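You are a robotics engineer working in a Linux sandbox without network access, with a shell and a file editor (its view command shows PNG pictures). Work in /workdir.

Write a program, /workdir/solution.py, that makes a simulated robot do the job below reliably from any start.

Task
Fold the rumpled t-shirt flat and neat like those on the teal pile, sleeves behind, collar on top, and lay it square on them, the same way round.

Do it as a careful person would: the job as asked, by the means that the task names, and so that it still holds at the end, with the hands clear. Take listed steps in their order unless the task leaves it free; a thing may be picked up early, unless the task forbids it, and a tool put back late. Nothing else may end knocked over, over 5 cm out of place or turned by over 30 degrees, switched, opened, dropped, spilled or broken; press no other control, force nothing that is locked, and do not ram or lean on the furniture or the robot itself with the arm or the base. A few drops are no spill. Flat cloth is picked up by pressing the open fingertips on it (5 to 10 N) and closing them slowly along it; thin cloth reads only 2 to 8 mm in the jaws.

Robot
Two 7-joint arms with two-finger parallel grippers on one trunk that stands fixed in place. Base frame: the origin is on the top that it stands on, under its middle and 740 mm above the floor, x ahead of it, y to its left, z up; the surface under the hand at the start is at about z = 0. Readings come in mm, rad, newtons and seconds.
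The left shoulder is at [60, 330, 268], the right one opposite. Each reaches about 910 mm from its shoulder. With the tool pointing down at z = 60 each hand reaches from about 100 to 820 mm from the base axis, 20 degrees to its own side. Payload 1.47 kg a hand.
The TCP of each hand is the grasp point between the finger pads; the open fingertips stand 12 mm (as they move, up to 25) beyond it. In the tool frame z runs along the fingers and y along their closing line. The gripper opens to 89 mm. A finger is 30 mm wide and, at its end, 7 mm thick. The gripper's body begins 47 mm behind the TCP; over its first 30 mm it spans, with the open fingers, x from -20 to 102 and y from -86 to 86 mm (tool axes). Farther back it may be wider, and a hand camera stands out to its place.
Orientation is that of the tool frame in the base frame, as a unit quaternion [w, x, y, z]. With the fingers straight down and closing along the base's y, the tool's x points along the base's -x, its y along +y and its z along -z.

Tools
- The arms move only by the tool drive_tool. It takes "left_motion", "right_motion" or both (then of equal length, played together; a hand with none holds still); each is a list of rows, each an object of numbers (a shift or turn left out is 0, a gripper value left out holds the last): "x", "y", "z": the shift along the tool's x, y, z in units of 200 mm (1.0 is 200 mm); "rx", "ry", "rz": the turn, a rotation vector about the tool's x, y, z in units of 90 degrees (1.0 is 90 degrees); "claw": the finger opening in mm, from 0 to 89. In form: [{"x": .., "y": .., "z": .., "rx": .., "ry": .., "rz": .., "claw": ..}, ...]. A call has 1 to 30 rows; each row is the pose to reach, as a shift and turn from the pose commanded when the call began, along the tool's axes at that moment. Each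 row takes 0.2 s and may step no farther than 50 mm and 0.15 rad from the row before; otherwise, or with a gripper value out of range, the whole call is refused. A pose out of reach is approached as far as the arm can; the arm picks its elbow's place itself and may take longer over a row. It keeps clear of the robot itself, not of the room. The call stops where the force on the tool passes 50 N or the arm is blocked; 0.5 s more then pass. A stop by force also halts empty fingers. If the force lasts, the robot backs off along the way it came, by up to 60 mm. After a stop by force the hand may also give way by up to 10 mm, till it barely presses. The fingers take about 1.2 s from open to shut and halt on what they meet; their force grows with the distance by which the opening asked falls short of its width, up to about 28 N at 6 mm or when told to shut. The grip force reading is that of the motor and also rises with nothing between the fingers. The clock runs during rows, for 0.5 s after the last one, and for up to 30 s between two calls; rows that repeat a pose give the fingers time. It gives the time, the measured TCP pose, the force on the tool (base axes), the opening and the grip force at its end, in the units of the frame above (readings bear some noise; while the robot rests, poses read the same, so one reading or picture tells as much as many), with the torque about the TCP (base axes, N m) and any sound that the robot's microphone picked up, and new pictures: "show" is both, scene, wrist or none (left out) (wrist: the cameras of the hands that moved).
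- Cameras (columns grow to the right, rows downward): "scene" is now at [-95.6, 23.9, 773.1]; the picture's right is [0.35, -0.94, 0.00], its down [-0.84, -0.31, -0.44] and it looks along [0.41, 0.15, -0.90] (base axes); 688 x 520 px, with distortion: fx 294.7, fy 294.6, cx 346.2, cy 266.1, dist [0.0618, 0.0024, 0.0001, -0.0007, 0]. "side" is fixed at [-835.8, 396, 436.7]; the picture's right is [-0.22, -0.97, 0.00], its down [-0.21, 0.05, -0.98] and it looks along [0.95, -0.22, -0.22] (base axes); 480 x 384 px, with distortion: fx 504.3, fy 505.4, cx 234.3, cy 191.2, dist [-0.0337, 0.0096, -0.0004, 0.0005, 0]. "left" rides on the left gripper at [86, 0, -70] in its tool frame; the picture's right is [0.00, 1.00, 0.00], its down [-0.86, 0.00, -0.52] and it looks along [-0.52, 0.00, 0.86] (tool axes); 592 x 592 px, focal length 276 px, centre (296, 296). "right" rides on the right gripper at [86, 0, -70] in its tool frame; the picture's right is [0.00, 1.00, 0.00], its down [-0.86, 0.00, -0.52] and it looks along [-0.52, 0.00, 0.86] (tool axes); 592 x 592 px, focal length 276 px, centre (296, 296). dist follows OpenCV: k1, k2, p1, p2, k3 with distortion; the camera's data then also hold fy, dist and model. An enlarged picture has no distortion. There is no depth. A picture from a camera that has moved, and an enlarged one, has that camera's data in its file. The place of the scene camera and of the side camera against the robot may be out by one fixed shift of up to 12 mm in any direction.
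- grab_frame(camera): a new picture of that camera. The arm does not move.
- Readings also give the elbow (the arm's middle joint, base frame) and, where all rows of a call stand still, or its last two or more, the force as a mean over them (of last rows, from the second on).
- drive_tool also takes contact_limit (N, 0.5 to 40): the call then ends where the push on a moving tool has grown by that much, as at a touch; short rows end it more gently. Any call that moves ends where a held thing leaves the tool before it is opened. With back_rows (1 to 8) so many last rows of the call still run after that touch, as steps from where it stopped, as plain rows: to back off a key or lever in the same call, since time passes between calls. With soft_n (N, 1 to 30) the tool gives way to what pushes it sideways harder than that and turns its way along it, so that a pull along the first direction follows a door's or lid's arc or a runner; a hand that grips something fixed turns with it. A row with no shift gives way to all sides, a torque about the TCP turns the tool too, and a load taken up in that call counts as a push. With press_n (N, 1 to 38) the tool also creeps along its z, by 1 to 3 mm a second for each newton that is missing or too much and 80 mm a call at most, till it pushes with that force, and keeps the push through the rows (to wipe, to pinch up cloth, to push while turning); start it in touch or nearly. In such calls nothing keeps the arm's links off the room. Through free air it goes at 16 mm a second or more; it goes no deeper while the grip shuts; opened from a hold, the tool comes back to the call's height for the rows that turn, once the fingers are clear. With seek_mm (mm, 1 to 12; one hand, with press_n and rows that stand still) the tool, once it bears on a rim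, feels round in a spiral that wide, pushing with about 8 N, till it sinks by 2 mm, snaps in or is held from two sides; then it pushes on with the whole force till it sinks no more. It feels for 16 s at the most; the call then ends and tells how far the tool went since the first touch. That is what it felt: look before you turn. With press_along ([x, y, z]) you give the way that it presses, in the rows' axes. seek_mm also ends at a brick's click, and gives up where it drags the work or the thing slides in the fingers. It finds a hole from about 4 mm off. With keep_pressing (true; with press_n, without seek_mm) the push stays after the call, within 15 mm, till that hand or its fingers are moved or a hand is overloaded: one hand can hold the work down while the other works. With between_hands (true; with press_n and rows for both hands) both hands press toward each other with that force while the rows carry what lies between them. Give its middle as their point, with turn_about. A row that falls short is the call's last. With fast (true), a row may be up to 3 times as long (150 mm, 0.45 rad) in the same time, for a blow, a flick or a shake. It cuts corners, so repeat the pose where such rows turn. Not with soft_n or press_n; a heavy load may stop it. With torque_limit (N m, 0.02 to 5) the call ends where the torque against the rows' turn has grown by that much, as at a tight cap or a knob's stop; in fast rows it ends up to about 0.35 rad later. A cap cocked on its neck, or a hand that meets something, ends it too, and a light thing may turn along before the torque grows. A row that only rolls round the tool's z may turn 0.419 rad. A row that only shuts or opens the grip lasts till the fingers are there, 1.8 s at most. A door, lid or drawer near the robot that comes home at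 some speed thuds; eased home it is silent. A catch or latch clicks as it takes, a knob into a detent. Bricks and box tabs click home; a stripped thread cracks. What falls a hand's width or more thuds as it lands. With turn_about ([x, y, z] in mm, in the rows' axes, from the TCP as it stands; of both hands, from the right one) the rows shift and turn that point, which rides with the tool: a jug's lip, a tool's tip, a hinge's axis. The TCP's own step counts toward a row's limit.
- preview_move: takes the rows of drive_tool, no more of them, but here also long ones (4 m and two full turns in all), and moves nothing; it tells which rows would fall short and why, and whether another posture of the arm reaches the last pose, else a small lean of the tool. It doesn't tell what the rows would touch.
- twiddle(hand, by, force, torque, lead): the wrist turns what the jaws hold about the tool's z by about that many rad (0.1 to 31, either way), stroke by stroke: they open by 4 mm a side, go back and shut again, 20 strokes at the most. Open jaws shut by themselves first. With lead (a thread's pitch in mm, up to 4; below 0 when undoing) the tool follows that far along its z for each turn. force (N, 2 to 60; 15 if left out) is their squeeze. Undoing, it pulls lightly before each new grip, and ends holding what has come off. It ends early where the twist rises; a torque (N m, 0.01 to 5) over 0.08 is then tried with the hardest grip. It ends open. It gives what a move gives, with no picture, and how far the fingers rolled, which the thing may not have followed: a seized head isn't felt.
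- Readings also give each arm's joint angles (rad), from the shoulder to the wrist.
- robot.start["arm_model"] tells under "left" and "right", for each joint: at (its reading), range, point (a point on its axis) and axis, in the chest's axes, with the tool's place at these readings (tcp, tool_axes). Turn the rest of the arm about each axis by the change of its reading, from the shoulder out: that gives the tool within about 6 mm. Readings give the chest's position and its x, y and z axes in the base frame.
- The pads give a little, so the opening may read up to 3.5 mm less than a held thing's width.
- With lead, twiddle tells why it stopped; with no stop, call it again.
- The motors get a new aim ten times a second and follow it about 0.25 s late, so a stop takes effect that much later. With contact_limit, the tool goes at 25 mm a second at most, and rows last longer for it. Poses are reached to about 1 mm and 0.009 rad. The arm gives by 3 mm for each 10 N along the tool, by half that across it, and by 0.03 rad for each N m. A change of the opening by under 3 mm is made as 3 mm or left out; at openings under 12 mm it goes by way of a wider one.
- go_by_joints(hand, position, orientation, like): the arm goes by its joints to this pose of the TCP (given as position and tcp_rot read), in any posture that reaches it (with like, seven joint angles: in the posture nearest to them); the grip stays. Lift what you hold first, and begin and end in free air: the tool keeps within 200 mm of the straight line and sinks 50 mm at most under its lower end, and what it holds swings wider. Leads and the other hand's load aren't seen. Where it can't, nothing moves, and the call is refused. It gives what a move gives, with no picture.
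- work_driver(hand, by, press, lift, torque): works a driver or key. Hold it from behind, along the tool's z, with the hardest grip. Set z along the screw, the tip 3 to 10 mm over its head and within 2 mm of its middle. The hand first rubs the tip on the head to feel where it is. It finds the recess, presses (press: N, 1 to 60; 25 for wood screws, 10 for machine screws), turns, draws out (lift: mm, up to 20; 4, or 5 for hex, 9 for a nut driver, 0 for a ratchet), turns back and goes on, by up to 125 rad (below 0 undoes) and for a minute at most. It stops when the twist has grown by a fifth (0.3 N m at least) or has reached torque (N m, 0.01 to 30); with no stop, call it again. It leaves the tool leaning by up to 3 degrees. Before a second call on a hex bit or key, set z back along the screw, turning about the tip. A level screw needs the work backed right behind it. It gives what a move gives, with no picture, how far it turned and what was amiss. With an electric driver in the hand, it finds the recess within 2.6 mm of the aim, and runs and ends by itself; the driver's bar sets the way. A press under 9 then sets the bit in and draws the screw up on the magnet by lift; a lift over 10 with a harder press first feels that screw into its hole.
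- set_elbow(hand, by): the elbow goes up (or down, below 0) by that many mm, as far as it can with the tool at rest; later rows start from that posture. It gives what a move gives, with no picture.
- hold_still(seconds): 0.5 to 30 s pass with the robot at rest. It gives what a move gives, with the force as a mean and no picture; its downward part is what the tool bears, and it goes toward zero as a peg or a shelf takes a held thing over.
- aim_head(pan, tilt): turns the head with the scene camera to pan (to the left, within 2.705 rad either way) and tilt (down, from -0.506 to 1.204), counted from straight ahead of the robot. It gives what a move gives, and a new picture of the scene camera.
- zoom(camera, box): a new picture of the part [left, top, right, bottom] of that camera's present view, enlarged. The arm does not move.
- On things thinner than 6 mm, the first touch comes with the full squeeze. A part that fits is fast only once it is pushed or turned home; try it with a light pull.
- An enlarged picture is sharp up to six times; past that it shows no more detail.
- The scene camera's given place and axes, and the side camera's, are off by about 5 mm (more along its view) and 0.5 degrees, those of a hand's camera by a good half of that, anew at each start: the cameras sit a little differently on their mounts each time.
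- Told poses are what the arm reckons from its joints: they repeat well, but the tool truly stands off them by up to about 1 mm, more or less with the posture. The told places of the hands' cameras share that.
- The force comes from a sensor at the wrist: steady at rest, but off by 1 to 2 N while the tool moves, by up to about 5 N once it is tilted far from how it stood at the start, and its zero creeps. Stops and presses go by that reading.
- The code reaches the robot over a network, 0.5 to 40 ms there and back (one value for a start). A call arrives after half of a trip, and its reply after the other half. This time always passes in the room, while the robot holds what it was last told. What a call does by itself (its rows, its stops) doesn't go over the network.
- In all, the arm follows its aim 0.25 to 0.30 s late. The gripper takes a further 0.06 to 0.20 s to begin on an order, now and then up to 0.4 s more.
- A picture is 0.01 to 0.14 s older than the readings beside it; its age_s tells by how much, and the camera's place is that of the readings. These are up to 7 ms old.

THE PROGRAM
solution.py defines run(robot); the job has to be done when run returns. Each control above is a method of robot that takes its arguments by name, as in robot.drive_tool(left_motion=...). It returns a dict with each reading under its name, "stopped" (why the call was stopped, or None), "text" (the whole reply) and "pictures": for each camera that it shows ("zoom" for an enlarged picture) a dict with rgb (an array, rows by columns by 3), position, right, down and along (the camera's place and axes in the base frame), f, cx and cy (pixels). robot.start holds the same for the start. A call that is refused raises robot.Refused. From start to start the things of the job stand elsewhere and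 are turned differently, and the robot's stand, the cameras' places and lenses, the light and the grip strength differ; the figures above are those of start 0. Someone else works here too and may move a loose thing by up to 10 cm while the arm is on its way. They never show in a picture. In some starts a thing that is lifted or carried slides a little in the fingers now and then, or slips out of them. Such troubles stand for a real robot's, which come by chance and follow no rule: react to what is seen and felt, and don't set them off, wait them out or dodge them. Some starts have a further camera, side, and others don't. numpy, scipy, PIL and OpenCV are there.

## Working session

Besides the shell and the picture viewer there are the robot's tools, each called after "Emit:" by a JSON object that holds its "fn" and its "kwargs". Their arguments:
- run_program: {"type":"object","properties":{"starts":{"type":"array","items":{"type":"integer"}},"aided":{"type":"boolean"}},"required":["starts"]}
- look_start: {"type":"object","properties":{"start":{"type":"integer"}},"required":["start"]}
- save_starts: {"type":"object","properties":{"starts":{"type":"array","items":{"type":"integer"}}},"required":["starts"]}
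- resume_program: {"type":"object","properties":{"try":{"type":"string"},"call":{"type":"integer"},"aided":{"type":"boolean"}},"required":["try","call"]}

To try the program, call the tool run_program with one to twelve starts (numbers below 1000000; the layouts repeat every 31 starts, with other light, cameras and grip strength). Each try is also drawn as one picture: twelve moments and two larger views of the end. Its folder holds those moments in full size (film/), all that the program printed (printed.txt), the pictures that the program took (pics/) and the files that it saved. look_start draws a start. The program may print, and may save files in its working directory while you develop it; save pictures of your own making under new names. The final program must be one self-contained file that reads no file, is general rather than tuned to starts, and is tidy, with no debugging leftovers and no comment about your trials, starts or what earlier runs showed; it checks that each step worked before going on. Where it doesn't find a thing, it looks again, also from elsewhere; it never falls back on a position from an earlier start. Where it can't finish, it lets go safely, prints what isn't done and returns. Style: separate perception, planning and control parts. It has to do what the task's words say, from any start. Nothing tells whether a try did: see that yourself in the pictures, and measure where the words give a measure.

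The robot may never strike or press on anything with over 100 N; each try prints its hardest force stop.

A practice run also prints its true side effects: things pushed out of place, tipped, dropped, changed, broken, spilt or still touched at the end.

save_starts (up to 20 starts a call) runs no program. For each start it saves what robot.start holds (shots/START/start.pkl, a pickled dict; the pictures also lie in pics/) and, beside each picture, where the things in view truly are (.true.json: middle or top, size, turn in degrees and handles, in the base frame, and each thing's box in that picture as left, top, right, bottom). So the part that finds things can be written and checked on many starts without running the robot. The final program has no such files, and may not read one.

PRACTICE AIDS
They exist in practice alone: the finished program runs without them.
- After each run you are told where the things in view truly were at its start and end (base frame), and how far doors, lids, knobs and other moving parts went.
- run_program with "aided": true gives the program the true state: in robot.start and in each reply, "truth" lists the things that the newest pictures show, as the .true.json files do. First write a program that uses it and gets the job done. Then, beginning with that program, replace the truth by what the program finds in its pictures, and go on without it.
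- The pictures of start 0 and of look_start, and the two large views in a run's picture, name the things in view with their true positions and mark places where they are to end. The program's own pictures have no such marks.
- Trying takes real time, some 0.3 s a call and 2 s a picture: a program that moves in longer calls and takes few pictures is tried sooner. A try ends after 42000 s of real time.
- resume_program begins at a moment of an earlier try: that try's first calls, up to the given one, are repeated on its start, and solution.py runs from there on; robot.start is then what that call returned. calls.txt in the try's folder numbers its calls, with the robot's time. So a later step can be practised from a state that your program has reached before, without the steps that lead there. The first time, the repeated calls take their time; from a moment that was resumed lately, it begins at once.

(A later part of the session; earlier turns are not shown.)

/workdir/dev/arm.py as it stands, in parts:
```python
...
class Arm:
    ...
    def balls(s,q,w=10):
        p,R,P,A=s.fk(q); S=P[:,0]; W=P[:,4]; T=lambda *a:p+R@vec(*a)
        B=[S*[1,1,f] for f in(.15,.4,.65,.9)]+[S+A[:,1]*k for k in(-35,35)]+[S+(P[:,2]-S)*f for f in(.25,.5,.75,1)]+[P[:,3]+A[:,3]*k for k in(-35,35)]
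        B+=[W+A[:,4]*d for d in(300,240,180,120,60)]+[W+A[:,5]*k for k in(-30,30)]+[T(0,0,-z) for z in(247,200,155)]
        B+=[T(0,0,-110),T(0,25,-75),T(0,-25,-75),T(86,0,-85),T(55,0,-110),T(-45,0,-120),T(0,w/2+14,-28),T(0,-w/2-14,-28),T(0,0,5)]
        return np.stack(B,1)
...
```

Emit:
{"fn": "run_program", "kwargs": {"starts": [11,20,30,5,7,13,1,2,33,64,95,126], "aided": true}}

```text
start 11: the program ran to its end; ended at 57 s after 25 calls; force stops 1, the hardest at 50 N; side effects: none; picture: runs/009_start11/film.png
truly, at the start (base frame, mm): teal t-shirt middle [319.0, 130.0, 26.0], its own corners (two of the hem, then the upper outer ends) [[302.0, 140.0, 1.0], [326.0, 77.0, 1.0], [341.0, 38.0, 5.0], [266.0, 214.0, 1.0]], the middle of its top edge [300.0, 17.0, 1.0], 24% lying open; folded teal t-shirt middle [195.0, 499.0, 31.0], turned 84.0 degrees; folded teal t-shirt middle [197.0, 512.0, 10.0], turned 82.0 degrees
truly, at the end (base frame, mm): teal t-shirt middle [311.0, 196.0, 18.0], its own corners (two of the hem, then the upper outer ends) [[302.0, 153.0, 1.0], [324.0, 92.0, 1.0], [335.0, 54.0, 9.0], [285.0, 369.0, 1.0]], the middle of its top edge [223.0, 153.0, 5.0], 34% lying open; folded teal t-shirt middle [213.0, 488.0, 31.0], turned 82.0 degrees; folded teal t-shirt middle [155.0, 506.0, 10.0], turned 83.0 degrees

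start 20: the program ran to its end; ended at 58 s after 25 calls; force stops 0; side effects: none; picture: runs/009_start20/film.png
truly, at the start (base frame, mm): teal t-shirt middle [124.0, 135.0, 26.0], its own corners (two of the hem, then the upper outer ends) [[106.0, 141.0, 1.0], [142.0, 85.0, 1.0], [165.0, 49.0, 5.0], [56.0, 206.0, 1.0]], the middle of its top edge [128.0, 20.0, 1.0], 24% lying open
truly, at the end (base frame, mm): teal t-shirt middle [124.0, 135.0, 26.0], its own corners (two of the hem, then the upper outer ends) [[106.0, 141.0, 1.0], [142.0, 85.0, 1.0], [165.0, 49.0, 5.0], [56.0, 206.0, 1.0]], the middle of its top edge [128.0, 20.0, 1.0], 24% lying open; folded teal t-shirt middle [97.0, 538.0, 31.0], turned 93.0 degrees; folded teal t-shirt middle [94.0, 510.0, 10.0], turned 99.0 degrees

start 30: the program ran to its end; ended at 50 s after 25 calls; force stops 1, the hardest at 50 N; side effects: none; picture: runs/009_start30/film.png
truly, at the start (base frame, mm): teal t-shirt middle [296.0, 214.0, 26.0], its own corners (two of the hem, then the upper outer ends) [[277.0, 215.0, 1.0], [325.0, 169.0, 1.0], [356.0, 140.0, 5.0], [212.0, 267.0, 1.0]], the middle of its top edge [327.0, 103.0, 1.0], 24% lying open; folded teal t-shirt middle [265.0, 497.0, 31.0], turned 121.0 degrees; folded teal t-shirt middle [263.0, 508.0, 10.0], turned 119.0 degrees
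truly, at the end (base frame, mm): teal t-shirt middle [296.0, 214.0, 26.0], its own corners (two of the hem, then the upper outer ends) [[277.0, 215.0, 1.0], [325.0, 169.0, 1.0], [356.0, 140.0, 5.0], [212.0, 267.0, 1.0]], the middle of its top edge [327.0, 103.0, 1.0], 24% lying open; folded teal t-shirt middle [271.0, 490.0, 31.0], turned 120.0 degrees; folded teal t-shirt middle [266.0, 496.0, 10.0], turned 119.0 degrees

start 5: the program ran to its end; ended at 60 s after 40 calls; force stops 2, the hardest at 59 N; side effects: pressed on wall far with the arm or base; pressed on window grille with the arm or base; picture: runs/009_start5/film.png
truly, at the start (base frame, mm): teal t-shirt middle [285.0, -142.0, 26.0], its own corners (two of the hem, then the upper outer ends) [[269.0, -131.0, 1.0], [288.0, -195.0, 1.0], [301.0, -235.0, 5.0], [239.0, -54.0, 1.0]], the middle of its top edge [257.0, -253.0, 1.0], 24% lying open; folded teal t-shirt middle [205.0, 143.0, 31.0], turned 77.0 degrees; folded teal t-shirt middle [209.0, 153.0, 10.0], turned 75.0 degrees
truly, at the end (base frame, mm): teal t-shirt middle [285.0, -142.0, 26.0], its own corners (two of the hem, then the upper outer ends) [[269.0, -131.0, 1.0], [288.0, -195.0, 1.0], [301.0, -235.0, 5.0], [239.0, -54.0, 1.0]], the middle of its top edge [257.0, -253.0, 1.0], 24% lying open; folded teal t-shirt middle [205.0, 143.0, 31.0], turned 77.0 degrees; folded teal t-shirt middle [209.0, 153.0, 10.0], turned 75.0 degrees

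start 7: the program ran to its end; ended at 85 s after 39 calls; force stops 4, the hardest at 55 N; side effects: none; picture: runs/009_start7/film.png
truly, at the start (base frame, mm): teal t-shirt middle [213.0, 123.0, 26.0], its own corners (two of the hem, then the upper outer ends) [[230.0, 115.0, 1.0], [203.0, 176.0, 1.0], [185.0, 214.0, 5.0], [271.0, 43.0, 1.0]], the middle of its top edge [226.0, 237.0, 1.0], 24% lying open; folded teal t-shirt middle [268.0, -238.0, 31.0], turned -71.0 degrees; folded teal t-shirt middle [271.0, -243.0, 10.0], turned -74.0 degrees
truly, at the end (base frame, mm): teal t-shirt middle [213.0, 123.0, 26.0], its own corners (two of the hem, then the upper outer ends) [[230.0, 115.0, 1.0], [203.0, 176.0, 1.0], [185.0, 214.0, 5.0], [271.0, 43.0, 1.0]], the middle of its top edge [226.0, 237.0, 1.0], 24% lying open; folded teal t-shirt middle [268.0, -238.0, 31.0], turned -71.0 degrees; folded teal t-shirt middle [271.0, -243.0, 10.0], turned -74.0 degrees

start 13: the program ran to its end; ended at 78 s after 36 calls; force stops 1, the hardest at 53 N; side effects: none; picture: runs/009_start13/film.png
truly, at the start (base frame, mm): teal t-shirt middle [269.0, 97.0, 26.0], its own corners (two of the hem, then the upper outer ends) [[250.0, 98.0, 1.0], [300.0, 54.0, 1.0], [332.0, 26.0, 5.0], [184.0, 147.0, 1.0]], the middle of its top edge [304.0, -12.0, 1.0], 24% lying open; folded teal t-shirt middle [264.0, 410.0, 31.0], turned 108.0 degrees; folded teal t-shirt middle [262.0, 414.0, 10.0], turned 105.0 degrees
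truly, at the end (base frame, mm): teal t-shirt middle [269.0, 97.0, 26.0], its own corners (two of the hem, then the upper outer ends) [[250.0, 98.0, 1.0], [300.0, 54.0, 1.0], [332.0, 26.0, 5.0], [184.0, 147.0, 1.0]], the middle of its top edge [304.0, -12.0, 1.0], 24% lying open; folded teal t-shirt middle [255.0, 419.0, 31.0], turned 105.0 degrees; folded teal t-shirt middle [255.0, 420.0, 10.0], turned 103.0 degrees

start 1: the program ran to its end; ended at 79 s after 39 calls; force stops 3, the hardest at 55 N; side effects: none; picture: runs/009_start1/film.png
truly, at the start (base frame, mm): teal t-shirt middle [169.0, -30.0, 26.0], its own corners (two of the hem, then the upper outer ends) [[183.0, -43.0, 1.0], [172.0, 23.0, 1.0], [165.0, 64.0, 5.0], [204.0, -122.0, 1.0]], the middle of its top edge [210.0, 77.0, 1.0], 24% lying open; folded teal t-shirt middle [290.0, -231.0, 31.0], turned -88.0 degrees; folded teal t-shirt middle [289.0, -239.0, 10.0], turned -91.0 degrees
truly, at the end (base frame, mm): teal t-shirt middle [169.0, -30.0, 26.0], its own corners (two of the hem, then the upper outer ends) [[183.0, -43.0, 1.0], [172.0, 23.0, 1.0], [165.0, 64.0, 5.0], [204.0, -122.0, 1.0]], the middle of its top edge [210.0, 77.0, 1.0], 24% lying open; folded teal t-shirt middle [290.0, -231.0, 31.0], turned -88.0 degrees; folded teal t-shirt middle [289.0, -239.0, 10.0], turned -91.0 degrees

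start 2: the program ran to its end; ended at 174 s after 109 calls; force stops 3, the hardest at 70 N; side effects: pressed on window grille with the arm or base; picture: runs/009_start2/film.png
truly, at the start (base frame, mm): teal t-shirt middle [298.0, 14.0, 26.0], its own corners (two of the hem, then the upper outer ends) [[284.0, 27.0, 1.0], [293.0, -39.0, 1.0], [299.0, -81.0, 5.0], [266.0, 107.0, 1.0]], the middle of its top edge [253.0, -92.0, 1.0], 24% lying open; folded teal t-shirt middle [318.0, 348.0, 31.0], turned 90.0 degrees; folded teal t-shirt middle [319.0, 357.0, 10.0], turned 88.0 degrees
truly, at the end (base frame, mm): teal t-shirt middle [298.0, 14.0, 26.0], its own corners (two of the hem, then the upper outer ends) [[284.0, 27.0, 1.0], [293.0, -39.0, 1.0], [299.0, -81.0, 5.0], [266.0, 107.0, 1.0]], the middle of its top edge [253.0, -92.0, 1.0], 24% lying open

start 33: the program ran to its end; ended at 185 s after 109 calls; force stops 1, the hardest at 61 N; side effects: none; picture: runs/009_start33/film.png
truly, at the start (base frame, mm): teal t-shirt middle [298.0, 14.0, 26.0], its own corners (two of the hem, then the upper outer ends) [[284.0, 27.0, 1.0], [293.0, -40.0, 1.0], [299.0, -81.0, 5.0], [266.0, 107.0, 1.0]], the middle of its top edge [253.0, -92.0, 1.0], 24% lying open; folded teal t-shirt middle [318.0, 348.0, 31.0], turned 90.0 degrees; folded teal t-shirt middle [320.0, 357.0, 10.0], turned 88.0 degrees
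truly, at the end (base frame, mm): teal t-shirt middle [298.0, 14.0, 26.0], its own corners (two of the hem, then the upper outer ends) [[284.0, 27.0, 1.0], [293.0, -40.0, 1.0], [299.0, -81.0, 5.0], [266.0, 107.0, 1.0]], the middle of its top edge [253.0, -92.0, 1.0], 24% lying open

start 64: the program ran to its end; ended at 208 s after 110 calls; force stops 4, the hardest at 70 N; side effects: none; picture: runs/009_start64/film.png
truly, at the start (base frame, mm): teal t-shirt middle [298.0, 14.0, 26.0], its own corners (two of the hem, then the upper outer ends) [[284.0, 27.0, 1.0], [293.0, -39.0, 1.0], [299.0, -81.0, 5.0], [266.0, 107.0, 1.0]], the middle of its top edge [253.0, -92.0, 1.0], 24% lying open; folded teal t-shirt middle [318.0, 348.0, 31.0], turned 90.0 degrees; folded teal t-shirt middle [319.0, 357.0, 10.0], turned 88.0 degrees
truly, at the end (base frame, mm): teal t-shirt middle [298.0, 14.0, 26.0], its own corners (two of the hem, then the upper outer ends) [[284.0, 27.0, 1.0], [293.0, -39.0, 1.0], [299.0, -81.0, 5.0], [266.0, 107.0, 1.0]], the middle of its top edge [253.0, -92.0, 1.0], 24% lying open; folded teal t-shirt middle [318.0, 348.0, 31.0], turned 90.0 degrees; folded teal t-shirt middle [319.0, 357.0, 10.0], turned 88.0 degrees

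start 95: the program ran to its end; ended at 192 s after 110 calls; force stops 2, the hardest at 64 N; side effects: none; picture: runs/009_start95/film.png
truly, at the start (base frame, mm): teal t-shirt middle [298.0, 14.0, 26.0], its own corners (two of the hem, then the upper outer ends) [[284.0, 27.0, 1.0], [293.0, -39.0, 1.0], [299.0, -81.0, 5.0], [266.0, 107.0, 1.0]], the middle of its top edge [253.0, -92.0, 1.0], 24% lying open; folded teal t-shirt middle [318.0, 348.0, 31.0], turned 90.0 degrees; folded teal t-shirt middle [319.0, 357.0, 10.0], turned 88.0 degrees
truly, at the end (base frame, mm): teal t-shirt middle [298.0, 14.0, 26.0], its own corners (two of the hem, then the upper outer ends) [[284.0, 27.0, 1.0], [293.0, -39.0, 1.0], [299.0, -81.0, 5.0], [266.0, 107.0, 1.0]], the middle of its top edge [253.0, -92.0, 1.0], 24% lying open; folded teal t-shirt middle [318.0, 348.0, 31.0], turned 90.0 degrees; folded teal t-shirt middle [319.0, 357.0, 10.0], turned 88.0 degrees

start 126: the program ran to its end; ended at 189 s after 109 calls; force stops 3, the hardest at 70 N; side effects: none; picture: runs/009_start126/film.png
truly, at the start (base frame, mm): teal t-shirt middle [298.0, 14.0, 26.0], its own corners (two of the hem, then the upper outer ends) [[284.0, 27.0, 1.0], [293.0, -40.0, 1.0], [299.0, -81.0, 5.0], [266.0, 107.0, 1.0]], the middle of its top edge [253.0, -92.0, 1.0], 24% lying open; folded teal t-shirt middle [318.0, 348.0, 31.0], turned 90.0 degrees; folded teal t-shirt middle [320.0, 357.0, 10.0], turned 88.0 degrees
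truly, at the end (base frame, mm): teal t-shirt middle [298.0, 14.0, 26.0], its own corners (two of the hem, then the upper outer ends) [[284.0, 27.0, 1.0], [293.0, -40.0, 1.0], [299.0, -81.0, 5.0], [266.0, 107.0, 1.0]], the middle of its top edge [253.0, -92.0, 1.0], 24% lying open; folded teal t-shirt middle [318.0, 348.0, 31.0], turned 90.0 degrees; folded teal t-shirt middle [320.0, 357.0, 10.0], turned 88.0 degrees
```

```bash
cd /workdir; for s in 11 20 30; do echo == $s; cut -c1-250 runs/009_start$s/log.txt | grep -v "^down"; done; echo; cut -c1-420 runs/009_start5/log.txt
```

```text
== 11
[{'name': 'folded teal t-shirt', 'centre': [195.0, 499.0, 31.0], 'size': [189.0, 229.0, 21.0], 'yaw': 84.0, 'tilt': 0, 'foot_top_z': [21.0, 42.0]}, {'name': 'folded teal t-shirt', 'centre': [197.0, 512.0, 10.0], 'size': [189.0, 229.0, 21.0], 'yaw': 8
pushed t 19.1 55 gaps [460, 40, 188] q3 [0.375, -0.017] short None ["left joints allow a turn about the tool's z of: [5.411, -1.396]"]
F [-0.4, -0.2, 0.4]
expect [324.2878464  485.41129978   0.        ]
after [([328.0, 480.0, 31.0], 81.0), ([318.0, 494.0, 10.0], 77.0)] F [0.3, 0.3, -0.2] t 25.8 73
pushed t 32.6 99 gaps [494, 36, 188] q3 [0.086, -0.017] short None ["left joints allow a turn about the tool's z of: [4.189, -2.094]"]
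F [0.2, 0.7, 0.4]
expect [308.60857691 336.23301547   0.        ]
after [([326.0, 334.0, 31.0], 89.0), ([314.0, 342.0, 10.0], 86.0)] F [0.2, 0.2, -0.5] t 37.1 111
pushed t 43.9 200 gaps [490, 36, 188] q3 [-0.394, -0.017] short None ["left joints allow a turn about the tool's z of: [1.92, -5.236]"]
F [-0.3, -1.1, 0.2]
expect [324.2878464  485.41129978   0.        ]
after [([353.0, 480.0, 31.0], 81.0), ([339.0, 490.0, 10.0], 79.0)] F [-0.1, -0.1, -0.2] t 48.8 231
  stopped: stopped in row 8 (left hand): the force on the tool passed its limit at 50 N (the readings are from after the stop); the commanded pose is now the measured one
pushed t 53.8 280 gaps [492, 47, 188] q3 [-0.195, -0.017] short None ["left joints allow a turn about the tool's z of: [2.443, -3.665]", 'stops so far: 1, the hardest at 50 N']
F [4.5, 0.2, 22.0]
expect [195. 499.   0.]
after [([213.0, 488.0, 31.0], 82.0), ([155.0, 506.0, 10.0], 83.0)] F [0.2, 0.1, 0.1] t 57.0 300
== 20
[{'name': 'folded teal t-shirt', 'centre': [98.0, 513.0, 31.0], 'size': [189.0, 229.0, 21.0], 'yaw': 96.0, 'tilt': 0, 'foot_top_z': [21.0, 42.0]}, {'name': 'folded teal t-shirt', 'centre': [96.0, 518.0, 10.0], 'size': [189.0, 229.0, 21.0], 'yaw': 93.
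pushed t 19.9 49 gaps [460, 40, 188] q3 [0.302, -0.012] short None ["left joints allow a turn about the tool's z of: [5.061, -1.745]"]
F [-0.8, -0.8, 0.6]
expect [227.2878464  526.58870022   0.        ]
after [([231.0, 512.0, 31.0], 90.0), ([215.0, 520.0, 10.0], 85.0)] F [-0.1, 0.0, 0.1] t 27.0 64
pushed t 33.8 85 gaps [475, 39, 188] q3 [0.161, -0.012] short None ["left joints allow a turn about the tool's z of: [4.712, -2.443]"]
F [0.3, 0.4, -0.1]
expect [242.96711589 377.41041592   0.        ]
after [([258.0, 380.0, 31.0], 101.0), ([240.0, 376.0, 10.0], 97.0)] F [0.0, 0.0, 0.0] t 38.5 98
pushed t 45.3 121 gaps [490, 40, 188] q3 [-0.414, -0.012] short None ["left joints allow a turn about the tool's z of: [1.92, -5.061]"]
F [-0.1, -0.4, -0.2]
expect [227.2878464  526.58870022   0.        ]
after [([234.0, 535.0, 31.0], 102.0), ([213.0, 510.0, 10.0], 106.0)] F [0.0, 0.2, 0.1] t 49.8 134
pushed t 54.6 151 gaps [495, 37, 188] q3 [-0.262, -0.012] short None ["left joints allow a turn about the tool's z of: [3.142, -4.189]"]
F [0.4, 0.2, 0.0]
expect [ 98. 513.   0.]
after [([97.0, 538.0, 31.0], 93.0), ([94.0, 510.0, 10.0], 99.0)] F [0.3, 0.2, 0.3] t 57.5 160
== 30
[{'name': 'folded teal t-shirt', 'centre': [265.0, 497.0, 31.0], 'size': [189.0, 229.0, 21.0], 'yaw': 121.0, 'tilt': 0, 'foot_top_z': [21.0, 42.0]}, {'name': 'folded teal t-shirt', 'centre': [263.0, 508.0, 10.0], 'size': [189.0, 229.0, 21.0], 'yaw': 
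  stopped: stopped in row 10 (left hand): the force on the tool passed its limit at 50 N (the readings are from after the stop); the commanded pose is now the measured one
pushed t 16.4 48 gaps [489, 46, 188] q3 [-0.131, -0.007] short None ["left joints allow a turn about the tool's z of: [3.665, -3.665]", 'stops so far: 1, the hardest at 50 N', 'stopped in row 10 (left hand): the force on the tool passed its limit at 
F [-0.7, -0.2, 2.7]
expect [376.43174909 563.95494974   0.        ]
after [([379.0, 542.0, 31.0], 112.0), ([357.0, 547.0, 10.0], 112.0)] F [-0.8, 0.0, -0.5] t 19.6 60
pushed t 27.2 82 gaps [493, 38, 188] q3 [-0.141, -0.007] short None ["left joints allow a turn about the tool's z of: [5.411, -1.571]", 'stops so far: 1, the hardest at 50 N']
F [-0.6, 0.3, 0.1]
expect [453.68746033 435.37985463   0.        ]
after [([462.0, 434.0, 31.0], 122.0), ([442.0, 435.0, 10.0], 122.0)] F [0.0, -0.4, 0.3] t 32.5 98
pushed t 38.2 118 gaps [492, 37, 188] q3 [-0.021, -0.007] short None ["left joints allow a turn about the tool's z of: [1.745, -5.236]", 'stops so far: 1, the hardest at 50 N']
F [0.4, -0.6, -0.4]
expect [376.43174909 563.95494974   0.        ]
after [([390.0, 569.0, 31.0], 117.0), ([372.0, 563.0, 10.0], 118.0)] F [-0.6, -0.4, -0.1] t 42.0 132
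pushed t 46.9 151 gaps [494, 36, 188] q3 [-0.147, -0.007] short None ["left joints allow a turn about the tool's z of: [3.665, -3.84]", 'stops so far: 1, the hardest at 50 N']
F [0.8, 0.4, 0.2]
expect [265. 497.   0.]
after [([271.0, 490.0, 31.0], 120.0), ([266.0, 496.0, 10.0], 119.0)] F [0.0, -0.2, -0.4] t 50.0 162

PLAN left 1 43 0 0 [(64, (-60, 0), (15, 0)), (48, (0, 0), (-60, 0)), (48, (30, 0), (-30, 0)), (43, (45, 0), (-15, 0))]
k0 t 15.6 42 gaps [64, 92, 188] q3 [-0.031, 0.077] short {'left': 1, 'right': 1} []
PREVIEW ['stopped', 'text', 'left hand would fall short', 'truth', 'pictures'] left hand would fall short: row 1 (row 1: the arm would meet the robot's body; short by 17.0 mm and 0.07 rad; another posture of the arm reaches the last pose)
  stopped: stopped in row 9 (left hand): the force on the tool passed its limit at 56 N (the readings are from after the stop) (hand on the other arm); the commanded pose is now the measured one
k t 17.8 48 gaps [4, 0, 180] q3 [0.323, 0.072] short {'left': 106, 'right': 95} ["left joints allow a turn about the tool's z of: [5.236, 0.0]", "right joints allow a turn about the tool's z of: [1.745, -4.887]", 'stops so far: 1, the hardest at 56 N', 'stopped in row 9 (left hand): the force on the tool passed its limit at 56 N (the readings are from after the stop) (hand on the other arm); the commanded pose is now
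  stopped: stopped in row 5 (left hand): the force on the tool passed its limit at 59 N (the readings are from after the stop) (hand on the other arm); the commanded pose is now the measured one
k t 19.2 53 gaps [7, 20, 186] q3 [0.492, 0.077] short {'left': 84, 'right': 106} ["left joints allow a turn about the tool's z of: [4.887, 0.0]", "right joints allow a turn about the tool's z of: [1.745, -4.538]", 'stops so far: 2, the hardest at 59 N', 'stopped in row 5 (left hand): the force on the tool passed its limit at 59 N (the readings are from after the stop) (hand on the other arm); the commanded pose is no
  stopped: stopped in row 1 (left hand): the arm was blocked (forearm on something outside); the commanded pose is now the measured one
k t 21.1 58 gaps [2, 17, 184] q3 [0.503, 0.075] short {'left': 186, 'right': 219} ["left joints allow a turn about the tool's z of: [4.887, 0.0]", "right joints allow a turn about the tool's z of: [1.745, -4.538]", 'the left forearm leant on something, up to 111 N', 'hardest press of base, trunk or arm so far: 110 N', 'stops so far: 3, the hardest at 59 N', 'stopped in row 1 (left hand): the arm was blocked (forearm 
  stopped: stopped in row 3 (left hand): the arm was blocked (hand on the other arm); the commanded pose is now the measured one
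  stopped: stopped in row 2 (left hand): the arm was blocked (hand on the other arm); the commanded pose is now the measured one
  stopped: stopped in row 1 (left hand): the arm was blocked (forearm on something outside); the commanded pose is now the measured one
PLAN left -1 34 180 0 [(48, (0, 0), (30, 0)), (53, (-60, 0), (0, 0)), (45, (0, 0), (30, 0)), (34, (15, 0), (-30, -15))]
  stopped: stopped (left hand): the arm was blocked (forearm on something outside); the commanded pose is now the measured one
  stopped: stopped (left hand): the arm was blocked (forearm on something outside); the commanded pose is now the measured one
k0 t 35.4 93 gaps [119, 11, 188] q3 [0.503, 0.003] short {'left': 195, 'right': 0} ['hardest press of base, trunk or arm so far: 120 N', 'stops so far: 8, the hardest at 59 N']
PREVIEW ['stopped', 'text', 'left hand would fall short', 'truth', 'pictures'] left hand would fall short: row 1, 2, 3 (row 1: the arm would meet the robot's body; short by 22.0 mm and 0.785 rad; another posture of the arm reaches the last pose)
  stopped: stopped in row 1 (left hand): the arm was blocked (forearm on something outside); the commanded pose is now the measured one
k t 37.3 102 gaps [119, 11, 188] q3 [0.508, 0.002] short {'left': 81, 'right': 280} ["left joints allow a turn about the tool's z of: [5.585, 0.0]", "right joints allow a turn about the tool's z of: [2.443, -5.236]", 'the left forearm leant on something, up to 60 N', 'hardest press of base, trunk or arm so far: 120 N', 'stops so far: 9, the hardest at 59 N', 'stopped in row 1 (left hand): the arm was blocked (forearm
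  stopped: stopped in row 1 (left hand): the arm was blocked (forearm on something outside); the commanded pose is now the measured one
k t 39.0 106 gaps [119, 13, 188] q3 [0.517, 0.002] short {'left': 102, 'right': 284} ["left joints allow a turn about the tool's z of: [5.585, 0.0]", "right joints allow a turn about the tool's z of: [2.443, -5.236]", 'the left forearm leant on something, up to 65 N', 'hardest press of base, trunk or arm so far: 120 N', 'stops so far: 10, the hardest at 59 N', 'stopped in row 1 (left hand): the arm was blocked (forea
  stopped: stopped in row 1 (left hand): the arm was blocked (forearm on something outside); the commanded pose is now the measured one
k t 40.6 111 gaps [118, 12, 188] q3 [0.522, 0.002] short {'left': 212, 'right': 351} ["left joints allow a turn about the tool's z of: [5.585, 0.0]", "right joints allow a turn about the tool's z of: [2.443, -5.236]", 'the left forearm leant on something, up to 59 N', 'hardest press of base, trunk or arm so far: 120 N', 'stops so far: 11, the hardest at 59 N', 'stopped in row 1 (left hand): the arm was blocked (forea
  stopped: stopped in row 1 (left hand): the arm was blocked (forearm on something outside); the commanded pose is now the measured one
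  stopped: stopped in row 1 (left hand): the arm was blocked (forearm on something outside); the commanded pose is now the measured one
  stopped: stopped in row 6 (left hand): the arm was blocked (forearm on something outside); the commanded pose is now the measured one
PLAN right 1 28 180 0 [(48, (0, 0), (60, 0)), (48, (0, 0), (-60, 0)), (43, (15, 0), (30, 15)), (28, (-45, 15), (-15, -15))]
  stopped: stopped (left hand): the arm was blocked (forearm on something outside); the commanded pose is now the measured one
  stopped: stopped (left hand): the arm was blocked (forearm on something outside); the commanded pose is now the measured one
refused it found no way there; nothing moved
PLAN right -1 23 0 0 [(48, (-15, 0), (45, 0)), (46, (-30, -15), (15, 0)), (51, (-15, 0), (30, 15)), (23, (-30, -15), (-15, 0))]
  stopped: stopped (left hand): the arm was blocked (forearm on something outside); the commanded pose is now the measured one
  stopped: stopped (left hand): the arm was blocked (forearm on something outside); the commanded pose is now the measured one
k0 t 55.5 157 gaps [-52, 11, 111] q3 [0.499, 0.035] short {'left': 217, 'right': 0} ['the left forearm leant on something, up to 35 N', 'hardest press of base, trunk or arm so far: 120 N', 'stops so far: 18, the hardest at 59 N']
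PREVIEW ['stopped', 'text', 'every row is in reach', 'truth', 'pictures'] every row is in reach
  stopped: stopped in row 1 (left hand): the arm was blocked (forearm on something outside); the commanded pose is now the measured one
k t 56.3 162 gaps [-53, 11, 111] q3 [0.506, 0.035] short {'left': 180, 'right': 278} ["left joints allow a turn about the tool's z of: [6.283, 0.0]", "right joints allow a turn about the tool's z of: [2.269, -5.585]", 'the left forearm leant on something, up to 40 N', 'hardest press of base, trunk or arm so far: 120 N', 'stops so far: 19, the hardest at 59 N', 'stopped in row 1 (left hand): the arm was blocked (forea
  stopped: stopped in row 1 (left hand): the arm was blocked (forearm on something outside); the commanded pose is now the measured one
k t 57.0 164 gaps [-53, 10, 111] q3 [0.517, 0.035] short {'left': 180, 'right': 283} ["left joints allow a turn about the tool's z of: [6.283, 0.0]", "right joints allow a turn about the tool's z of: [2.269, -5.585]", 'the left forearm leant on something, up to 45 N', 'hardest press of base, trunk or arm so far: 120 N', 'stops so far: 20, the hardest at 59 N', 'stopped in row 1 (left hand): the arm was blocked (forea
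  stopped: stopped in row 1 (left hand): the arm was blocked (forearm on something outside); the commanded pose is now the measured one
k t 57.8 167 gaps [-54, 9, 110] q3 [0.531, 0.037] short {'left': 267, 'right': 344} ["left joints allow a turn about the tool's z of: [6.283, 0.0]", "right joints allow a turn about the tool's z of: [2.269, -1.571]", 'the left forearm leant on something, up to 50 N', 'hardest press of base, trunk or arm so far: 120 N', 'stops so far: 21, the hardest at 59 N', 'stopped in row 1 (left hand): the arm was blocked (forear
  stopped: stopped in row 1 (left hand): the arm was blocked (forearm on something outside); the commanded pose is now the measured one
  stopped: stopped in row 1 (left hand): the arm was blocked (forearm on something outside); the commanded pose is now the measured one
  stopped: stopped in row 2 (left hand): the arm was blocked (forearm on something outside); the commanded pose is now the measured one
```

```bash
cd /workdir; cut -c1-330 runs/009_start2/log.txt | head -44
```

```text
PREVIEW every row is in reach
  stopped: stopped in row 2 (left hand): the arm was blocked (upper arm on something outside); the commanded pose is now the measured one
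arm left t 18.0 46 gaps [126, 169, 188] q3 [0.007, 0.108] short {'left': 313} ["left joints allow a turn about the tool's z of: [4.538, -4.189]", 'the left upper arm leant on something, up to 26 N', 'stops so far: 1', 'stopped in row 2 (left hand): the arm was blocked (upper arm on something outside); the commanded pose is now t
PREVIEW every row is in reach
  stopped: stopped in row 10 (right hand): the arm was blocked (upper arm on something outside); the commanded pose is now the measured one
base right t 30.7 77 gaps [230, 188, 68] q3 [-0.002, 0.148] short {'right': 55} ["right joints allow a turn about the tool's z of: [2.618, -5.934]", 'the right upper arm leant on something, up to 155 N', 'hardest press of base, trunk or arm so far: 154 N', 'stops so far: 2', 'stopped in row 10 (right hand): the arm was blocked (
PREVIEW left hand would fall short: row 8, 9, 10 (row 8: the arm would meet the other arm; short by 5.0 mm and 0.0 rad; no clear posture reaches the last pose from here; it does with the tool turned by [0.0, -0.209, -0.157] rad about the base axes)
pole left t 40.6 103 gaps [64, 33, 188] q3 [0.215, -0.003] short {'left': 58} ['left hand out of reach, approached as far as the arm can: row 9 (row 9: the arm would meet the other arm; short by 10.0 mm and 0.0 rad)', "left joints allow a turn about the tool's z of: [4.712, -1.571]", 'hardest press of base, trunk or arm so far: 
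PREVIEW right hand would fall short: row 7, 8, 9, 10 (row 7: the arm would meet the other arm; short by 22.0 mm and 0.0 rad; no clear posture reaches the last pose from here; it does with the tool turned by [0.367, 0.367, 0.052] rad about the base axes)
arm right t 53.4 138 gaps [5, 188, 188] q3 [0.105, 0.34] short {'right': 114} ['right hand out of reach, approached as far as the arm can: row 9 (row 9: the arm would meet the other arm; short by 20.0 mm and 0.0 rad)', "right joints allow a turn about the tool's z of: [2.443, -3.665]", 'hardest press of base, trunk or arm so far
PREVIEW left hand would fall short: row 9, 10 (row 9: the arm would meet the other arm; short by 18.0 mm and 0.0 rad; no clear posture reaches the last pose from here; it does with the tool turned by [-0.262, -0.017, -0.035] rad about the base axes)
  stopped: stopped in row 11 (left hand): the force on the tool passed its limit at 60 N (the readings are from after the stop) (hand on the other arm); the commanded pose is now the measured one
arm left t 67.3 176 gaps [-12, 181, 188] q3 [0.41, 0.147] short {'left': 81} ['left hand out of reach, approached as far as the arm can: row 11 (row 11: the arm would meet the other arm; short by 23.0 mm and 0.0 rad)', "left joints allow a turn about the tool's z of: [4.538, -3.316]", 'hardest press of base, trunk or arm so far:
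PREVIEW every row is in reach
  stopped: stopped in row 12 (left hand): the force on the tool passed its limit at 70 N (the readings are from after the stop) (hand on the other arm); the commanded pose is now the measured one
arm right t 82.0 212 gaps [19, 188, 188] q3 [-0.024, 0.421] short {'right': 64} ["right joints allow a turn about the tool's z of: [3.142, -3.316]", 'hardest press of base, trunk or arm so far: 154 N', 'stops so far: 4, the hardest at 70 N', 'stopped in row 12 (left hand): the force on the tool passed its limit at 70 N (the read
PREVIEW every row is in reach
  stopped: stopped in row 2 (left hand): the arm was blocked (upper arm on something outside); the commanded pose is now the measured one
base left t 92.0 236 gaps [392, 188, 188] q3 [-0.007, 0.002] short {'left': 229} ["left joints allow a turn about the tool's z of: [4.712, -3.142]", 'the left upper arm leant on something, up to 31 N', 'hardest press of base, trunk or arm so far: 154 N', 'stops so far: 5, the hardest at 70 N', 'stopped in row 2 (left hand): the 
PREVIEW every row is in reach
pole right t 102.2 262 gaps [35, 188, 37] q3 [-0.007, 0.353] short {'right': 1} ["right joints allow a turn about the tool's z of: [0.175, -4.712]", 'hardest press of base, trunk or arm so far: 154 N', 'stops so far: 5, the hardest at 70 N']
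PREVIEW every row is in reach
  stopped: stopped in row 10 (left hand): the arm was blocked (upper arm on something outside); the commanded pose is now the measured one
arm left t 116.9 291 gaps [32, 88, 80] q3 [0.353, 0.003] short {'left': 150} ["left joints allow a turn about the tool's z of: [4.538, -3.316]", 'the left upper arm leant on something, up to 27 N', 'hardest press of base, trunk or arm so far: 154 N', 'stops so far: 6, the hardest at 70 N', 'stopped in row 10 (left hand): the arm
PREVIEW right hand would fall short: row 6, 7, 8, 9, 10 (row 6: the arm would meet the other arm; short by 5.0 mm and 0.0 rad; no clear posture reaches the last pose from here; it does with the tool turned by [0.0, 0.262, 0.0] rad about the base axes)
  stopped: stopped in row 9 (left hand): the force on the tool passed its limit at 56 N (the readings are from after the stop) (hand on the other arm); the commanded pose is now the measured one
arm right t 130.0 317 gaps [7, 188, 188] q3 [-0.026, 0.148] short {'right': 153} ['right hand out of reach, approached as far as the arm can: row 8 (row 8: the arm would meet the other arm; short by 25.0 mm and 0.0 rad)', "right joints allow a turn about the tool's z of: [4.014, -1.92]", 'hardest press of base, trunk or arm so f
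PREVIEW left hand would fall short: row 1, 2, 3, 4, 5, 6, 7, 8, 9, 10 (row 1: the arm would meet the other arm; short by 13.0 mm and 0.0 rad; no clear posture reaches the last pose from here; it does with the tool turned by [-0.367, -0.349, -0.105] rad about the base axes)
arm left t 141.7 341 gaps [-50, 188, 188] q3 [0.049, 0.051] short {'left': 304} ['left hand out of reach, approached as far as the arm can: row 1 (row 1: the arm would meet the other arm; short by 6.0 mm and 0.0 rad)', "left joints allow a turn about the tool's z of: [5.061, -0.349]", 'hardest press of base, trunk or arm so far:
  stopped: stopped (right hand): the arm was blocked (upper arm on something outside); the commanded pose is now the measured one
PREVIEW right hand would fall short: row 8, 9, 10 (row 8: the arm would meet the robot's body; short by 24.0 mm and 0.0 rad; no clear posture reaches the last pose from here)
  stopped: stopped in row 2 (right hand): the arm was blocked (upper arm on something outside); the commanded pose is now the measured one
base right t 149.5 356 gaps [490, 188, 141] q3 [-0.003, -0.01] short {'right': 242} ["right joints allow a turn about the tool's z of: [4.887, -2.618]", 'the right upper arm leant on something, up to 45 N', 'hardest press of base, trunk or arm so far: 154 N', 'stops so far: 9, the hardest at 70 N', 'stopped in row 2 (right hand)
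  stopped: stopped in row 2 (right hand): the arm was blocked (upper arm on something outside); the commanded pose is now the measured one
PREVIEW every row is in reach
pole left t 158.4 373 gaps [198, 37, 188] q3 [0.642, 0.003] short {'left': 1} ["left joints allow a turn about the tool's z of: [1.047, -1.222]", 'hardest press of base, trunk or arm so far: 154 N', 'stops so far: 10, the hardest at 70 N']
PREVIEW right hand would fall short: row 7, 8, 9, 10 (row 7: the arm would meet the other arm; short by 14.0 mm and 0.0 rad; no clear posture reaches the last pose from here; it does with the tool turned by [0.349, 0.367, 0.14] rad about the base axes)
arm right t 172.0 401 gaps [-1, 188, 188] q3 [-0.005, 0.382] short {'right': 117} ['right hand out of reach, approached as far as the arm can: row 8 (row 8: the arm would meet the other arm; short by 4.0 mm and 0.0 rad)', "right joints allow a turn about the tool's z of: [1.047, -0.524]", 'hardest press of base, trunk or arm so 
```

```bash
cd /workdir/dev; cat > an1.py <<'E'
import pickle,glob,re; from arm import *
st=pickle.load(open('/workdir/shots/2/start.pkl','rb')); ARM={h:Arm(st,h) for h in HANDS}; N=Arm.NAMES; r=Arm.RAD
for f in sorted(glob.glob('/workdir/runs/009_*/rec.pkl')):
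    seen=set()
    for tag,goal,l in pickle.load(open(f,'rb')):
        t=l['text']; m=re.search(r'\((left|right) hand\).*\(([a-z ]+ on [a-z \']+)\)',l['stopped'] or ''); m2=re.search(r'(left|right) hand out of reach.*?row \d+: (.*?); short by ([\d.]+) mm',t)
        B={h:ARM[h].balls(np.array([l[h+'_joint angles']]),l[h+'_opening'])[0] for h in HANDS}
        if not(m or m2): continue
        h=(m or m2)[1]; what=(m or m2)[2]; D=np.linalg.norm(B[h][:,None]-B[OTHER[h]],axis=2)-r[:,None]-r; i,j=np.unravel_index(D.argmin(),D.shape)
        Ds=np.linalg.norm(B[h][17:,None]-B[h][:8],axis=2)-r[17:,None]-r[:8]; a,b=np.unravel_index(Ds.argmin(),Ds.shape); Dp=np.linalg.norm(B[h][6:,None]-POLE,axis=2)-r[6:,None]-27; c,d=np.unravel_index(Dp.argmin(),Dp.shape)
        k=4+np.argmin((B[h][:,0]-r)[4:]); key=(h,what,round(B[h][k,0]/10))
        if 'outside' in what:
            if key not in seen: print(f[18:26],h,what,N[k],B[h][k].round(),'minx',round(B[h][k,0]-r[k]),'elb',l[h+'_elbow'],'q',np.round(l[h+'_joint angles'][:4],2))
            seen.add(key)
        else: print(f[18:26],h,what[-24:],m2 and m2[3],'| pair',round(D.min()),N[i],N[j],'| self',round(Ds.min()),N[17+a],N[b],'| pole',round(Dp.min()),N[6+c],d)
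E
python3 an1.py
```

```text
start1/r left hand on the other arm None | pair -56 wr fore | self 372 wr up | pole 192 elb 8
start1/r left hand on the other arm None | pair 10 bump cam | self 342 wr up | pole 200 elb 9
start126 left would meet the other arm 25.0 | pair 6 l6 cam | self 311 wr up | pole 248 elb 9
start126 left hand on the other arm None | pair 12 cam cam | self 312 wr up | pole 233 tip 16
start126 left upper arm on something outside up [-145.  384.  470.] minx -197 elb [-110.1, 372.8, 507.9] q [ 0.26 -0.81  0.03  2.31]
start126 left would meet the other arm 19.0 | pair -38 l6 fore | self 192 tip col | pole 266 fore 11
start126 right would meet the other arm 11.0 | pair 2 fore l6 | self 151 wr sh | pole 240 wr 7
start126 left would meet the other arm 12.0 | pair -52 l6 fore | self 378 wr up | pole 287 up 6
start126 right upper arm on something outside up [-116. -496.  433.] minx -168 elb [-88.0, -483.0, 476.2] q [ 0.76 -0.97 -0.19  2.86]
start126 right would meet the other arm 12.0 | pair -1 grip cam | self 186 wr sh | pole 289 bump 16
start126 left hand on the other arm None | pair 10 grip cam | self 264 cam sh | pole 212 fore 10
start126 left hand on the other arm None | pair 1 cam grip | self 221 wr up | pole 227 tip 16
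start126 left upper arm on something outside up [-143.  400.  468.] minx -195 elb [-108.0, 391.1, 505.9] q [ 0.33 -0.82 -0.04  2.44]
start126 right ld meet the robot's body 15.0 | pair 98 fore col | self 161 wr sh | pole 0 fore 5
start13/ left upper arm on something outside up [-128.  486.  430.] minx -180 elb [-99.0, 476.0, 473.0] q [ 0.7  -0.98 -0.2   2.31]
start13/ right hand on the other arm None | pair 0 l6 wr | self 396 wr up | pole 118 elb 6
start2/r left upper arm on something outside up [-165.  307.  455.] minx -217 elb [-132.1, 310.2, 495.0] q [-0.1  -0.88  0.01  2.6 ]
start2/r right upper arm on something outside elb [-118. -433.  486.] minx -166 elb [-93.1, -456.9, 490.1] q [ 0.73 -0.9   0.15  2.72]
start2/r left would meet the other arm 10.0 | pair 64 l6 sh | self 255 fin col | pole 33 tip 16
start2/r right would meet the other arm 20.0 | pair 5 grip grip | self 293 wr up | pole 228 elb 10
start2/r left hand on the other arm 23.0 | pair -12 cam fore | self 203 wr sh | pole 181 elb 10
start2/r left hand on the other arm None | pair 19 fin fin | self 284 wr up | pole 265 elb 10
start2/r left upper arm on something outside up [-150.  403.  459.] minx -202 elb [-117.1, 392.3, 498.9] q [ 0.33 -0.86 -0.01  2.49]
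start2/r left hand on the other arm 25.0 | pair 7 grip cam | self 290 wr up | pole 262 elb 10
start2/r left would meet the other arm 6.0 | pair -50 l6 fore | self 213 fin sh | pole 284 up 6
start2/r right upper arm on something outside up [-159. -355.  461.] minx -211 elb [-124.9, -351.1, 501.1] q [ 0.11 -0.85 -0.01  2.8 ]
start2/r right would meet the other arm 4.0 | pair -1 cam cam | self 217 wr sh | pole 229 elb 10
start33/ left ld meet the robot's body 20.0 | pair 432 fin sh | self 21 fin sh | pole 217 grip 6
start33/ left would meet the other arm 3.0 | pair -22 l6 fore | self 240 wr up | pole 241 elb 10
start33/ right would meet the other arm 23.0 | pair -71 fore l6 | self 267 fin col | pole 207 fin 16
start33/ left would meet the other arm 7.0 | pair -60 l6 fore | self 240 wr sh | pole 223 fore 9
start33/ right upper arm on something outside elb [-101. -535.  416.] minx -149 elb [-71.0, -553.0, 414.0] q [ 1.03 -1.23 -0.04  2.44]
start33/ left ld meet the robot's body 9.0 | pair 199 bump sh | self 146 cam col | pole 10 fin 3
start33/ right would meet the other arm 10.0 | pair -49 fore l6 | self 226 fin col | pole 228 fin 16
start33/ left would meet the other arm 9.0 | pair -5 l6 fore | self 224 tip sh | pole 265 fore 11
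start33/ left hand on the other arm None | pair -7 fin fin | self 286 wr up | pole 38 fore 9
start33/ left upper arm on something outside up [-140.  406.  468.] minx -192 elb [-106.0, 394.8, 507.0] q [ 0.36 -0.82 -0.04  2.88]
start33/ left would meet the other arm 16.0 | pair 8 fin fore | self 197 wr sh | pole 245 elb 10
start33/ right hand on the other arm None | pair 14 grip cam | self 131 fin sh | pole 139 elb 9
start5/r left hand on the other arm None | pair 4 cam grip | self 84 grip sh | pole 0 fore 7
start5/r left hand on the other arm None | pair 7 cam grip | self 60 grip sh | pole 20 fore 6
start5/r left forearm on something outside elb [-162.  128.  257.] minx -210 elb [-137.9, 109.1, 240.0] q [-0.76 -1.82  0.5   2.66]
start5/r left forearm on something outside elb [-165.  132.  278.] minx -213 elb [-143.0, 112.1, 261.0] q [-0.74 -1.75  0.52  2.56]
start64/ right upper arm on something outside up [-164. -266.  446.] minx -216 elb [-136.2, -282.9, 487.0] q [-0.28 -0.92 -0.18  2.84]
start64/ left would meet the other arm 25.0 | pair 4 grip cam | self 280 wr up | pole 245 elb 10
start64/ left hand on the other arm 16.0 | pair 10 cam grip | self 215 grip col | pole 186 tip 16
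start64/ left upper arm on something outside up [-115.  492.  438.] minx -167 elb [-92.0, 472.8, 481.0] q [ 0.75 -0.95 -0.02  2.44]
start64/ left hand on the other arm None | pair -44 grip fore | self 224 wr sh | pole 240 elb 10
start64/ right would meet the other arm 25.0 | pair 3 grip bump | self 312 wr up | pole 243 elb 10
start64/ left would meet the other arm 11.0 | pair -64 l6 fore | self 240 cam sh | pole 301 up 6
start64/ right upper arm on something outside up [-147. -375.  471.] minx -199 elb [-111.0, -365.0, 508.9] q [ 0.21 -0.8   0.04  2.52]
start64/ left hand on the other arm None | pair 9 cam grip | self 194 wr sh | pole 233 fin 16
start64/ left hand on the other arm 23.0 | pair -53 grip fore | self 314 wr up | pole 324 up 5
start64/ right would meet the other arm 8.0 | pair -1 grip cam | self 363 fin up | pole 279 up 6
start7/r left hand on the other arm None | pair -48 wr fore | self 371 wr up | pole 186 elb 9
start7/r left hand on the other arm None | pair -45 wr fore | self 357 wr up | pole 188 elb 9
start7/r left hand on the other arm None | pair 1 cam cam | self 303 wr up | pole 121 fin 16
start95/ right would meet the other arm 22.0 | pair -32 fore l6 | self 248 fin sh | pole 231 elb 10
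start95/ left upper arm on something outside up [-158.  260.  452.] minx -210 elb [-123.9, 264.1, 492.1] q [-0.31 -0.89  0.11  2.55]
start95/ right upper arm on something outside up [-135. -377.  482.] minx -187 elb [-103.9, -351.1, 516.0] q [ 0.24 -0.75  0.35  2.39]
start95/ left hand on the other arm None | pair 6 grip cam | self 147 wr sh | pole 221 tip 16
start95/ left would meet the other arm 25.0 | pair -39 l6 fore | self 196 grip col | pole 264 wr 8
start95/ left hand on the other arm None | pair 7 cam cam | self 192 wr up | pole 255 fin 16
start95/ left upper arm on something outside up [-139.  414.  466.] minx -191 elb [-105.2, 401.0, 504.8] q [ 0.4  -0.83 -0.02  2.66]
start95/ left would meet the other arm 5.0 | pair -12 l6 fore | self 287 wr up | pole 315 up 5
start95/ left would meet the other arm 13.0 | pair -80 l6 fore | self 298 wr up | pole 230 elb 10
start95/ right upper arm on something outside elb [-109. -515.  432.] minx -157 elb [-81.2, -536.1, 429.9] q [ 0.96 -1.17 -0.06  3.01]
```

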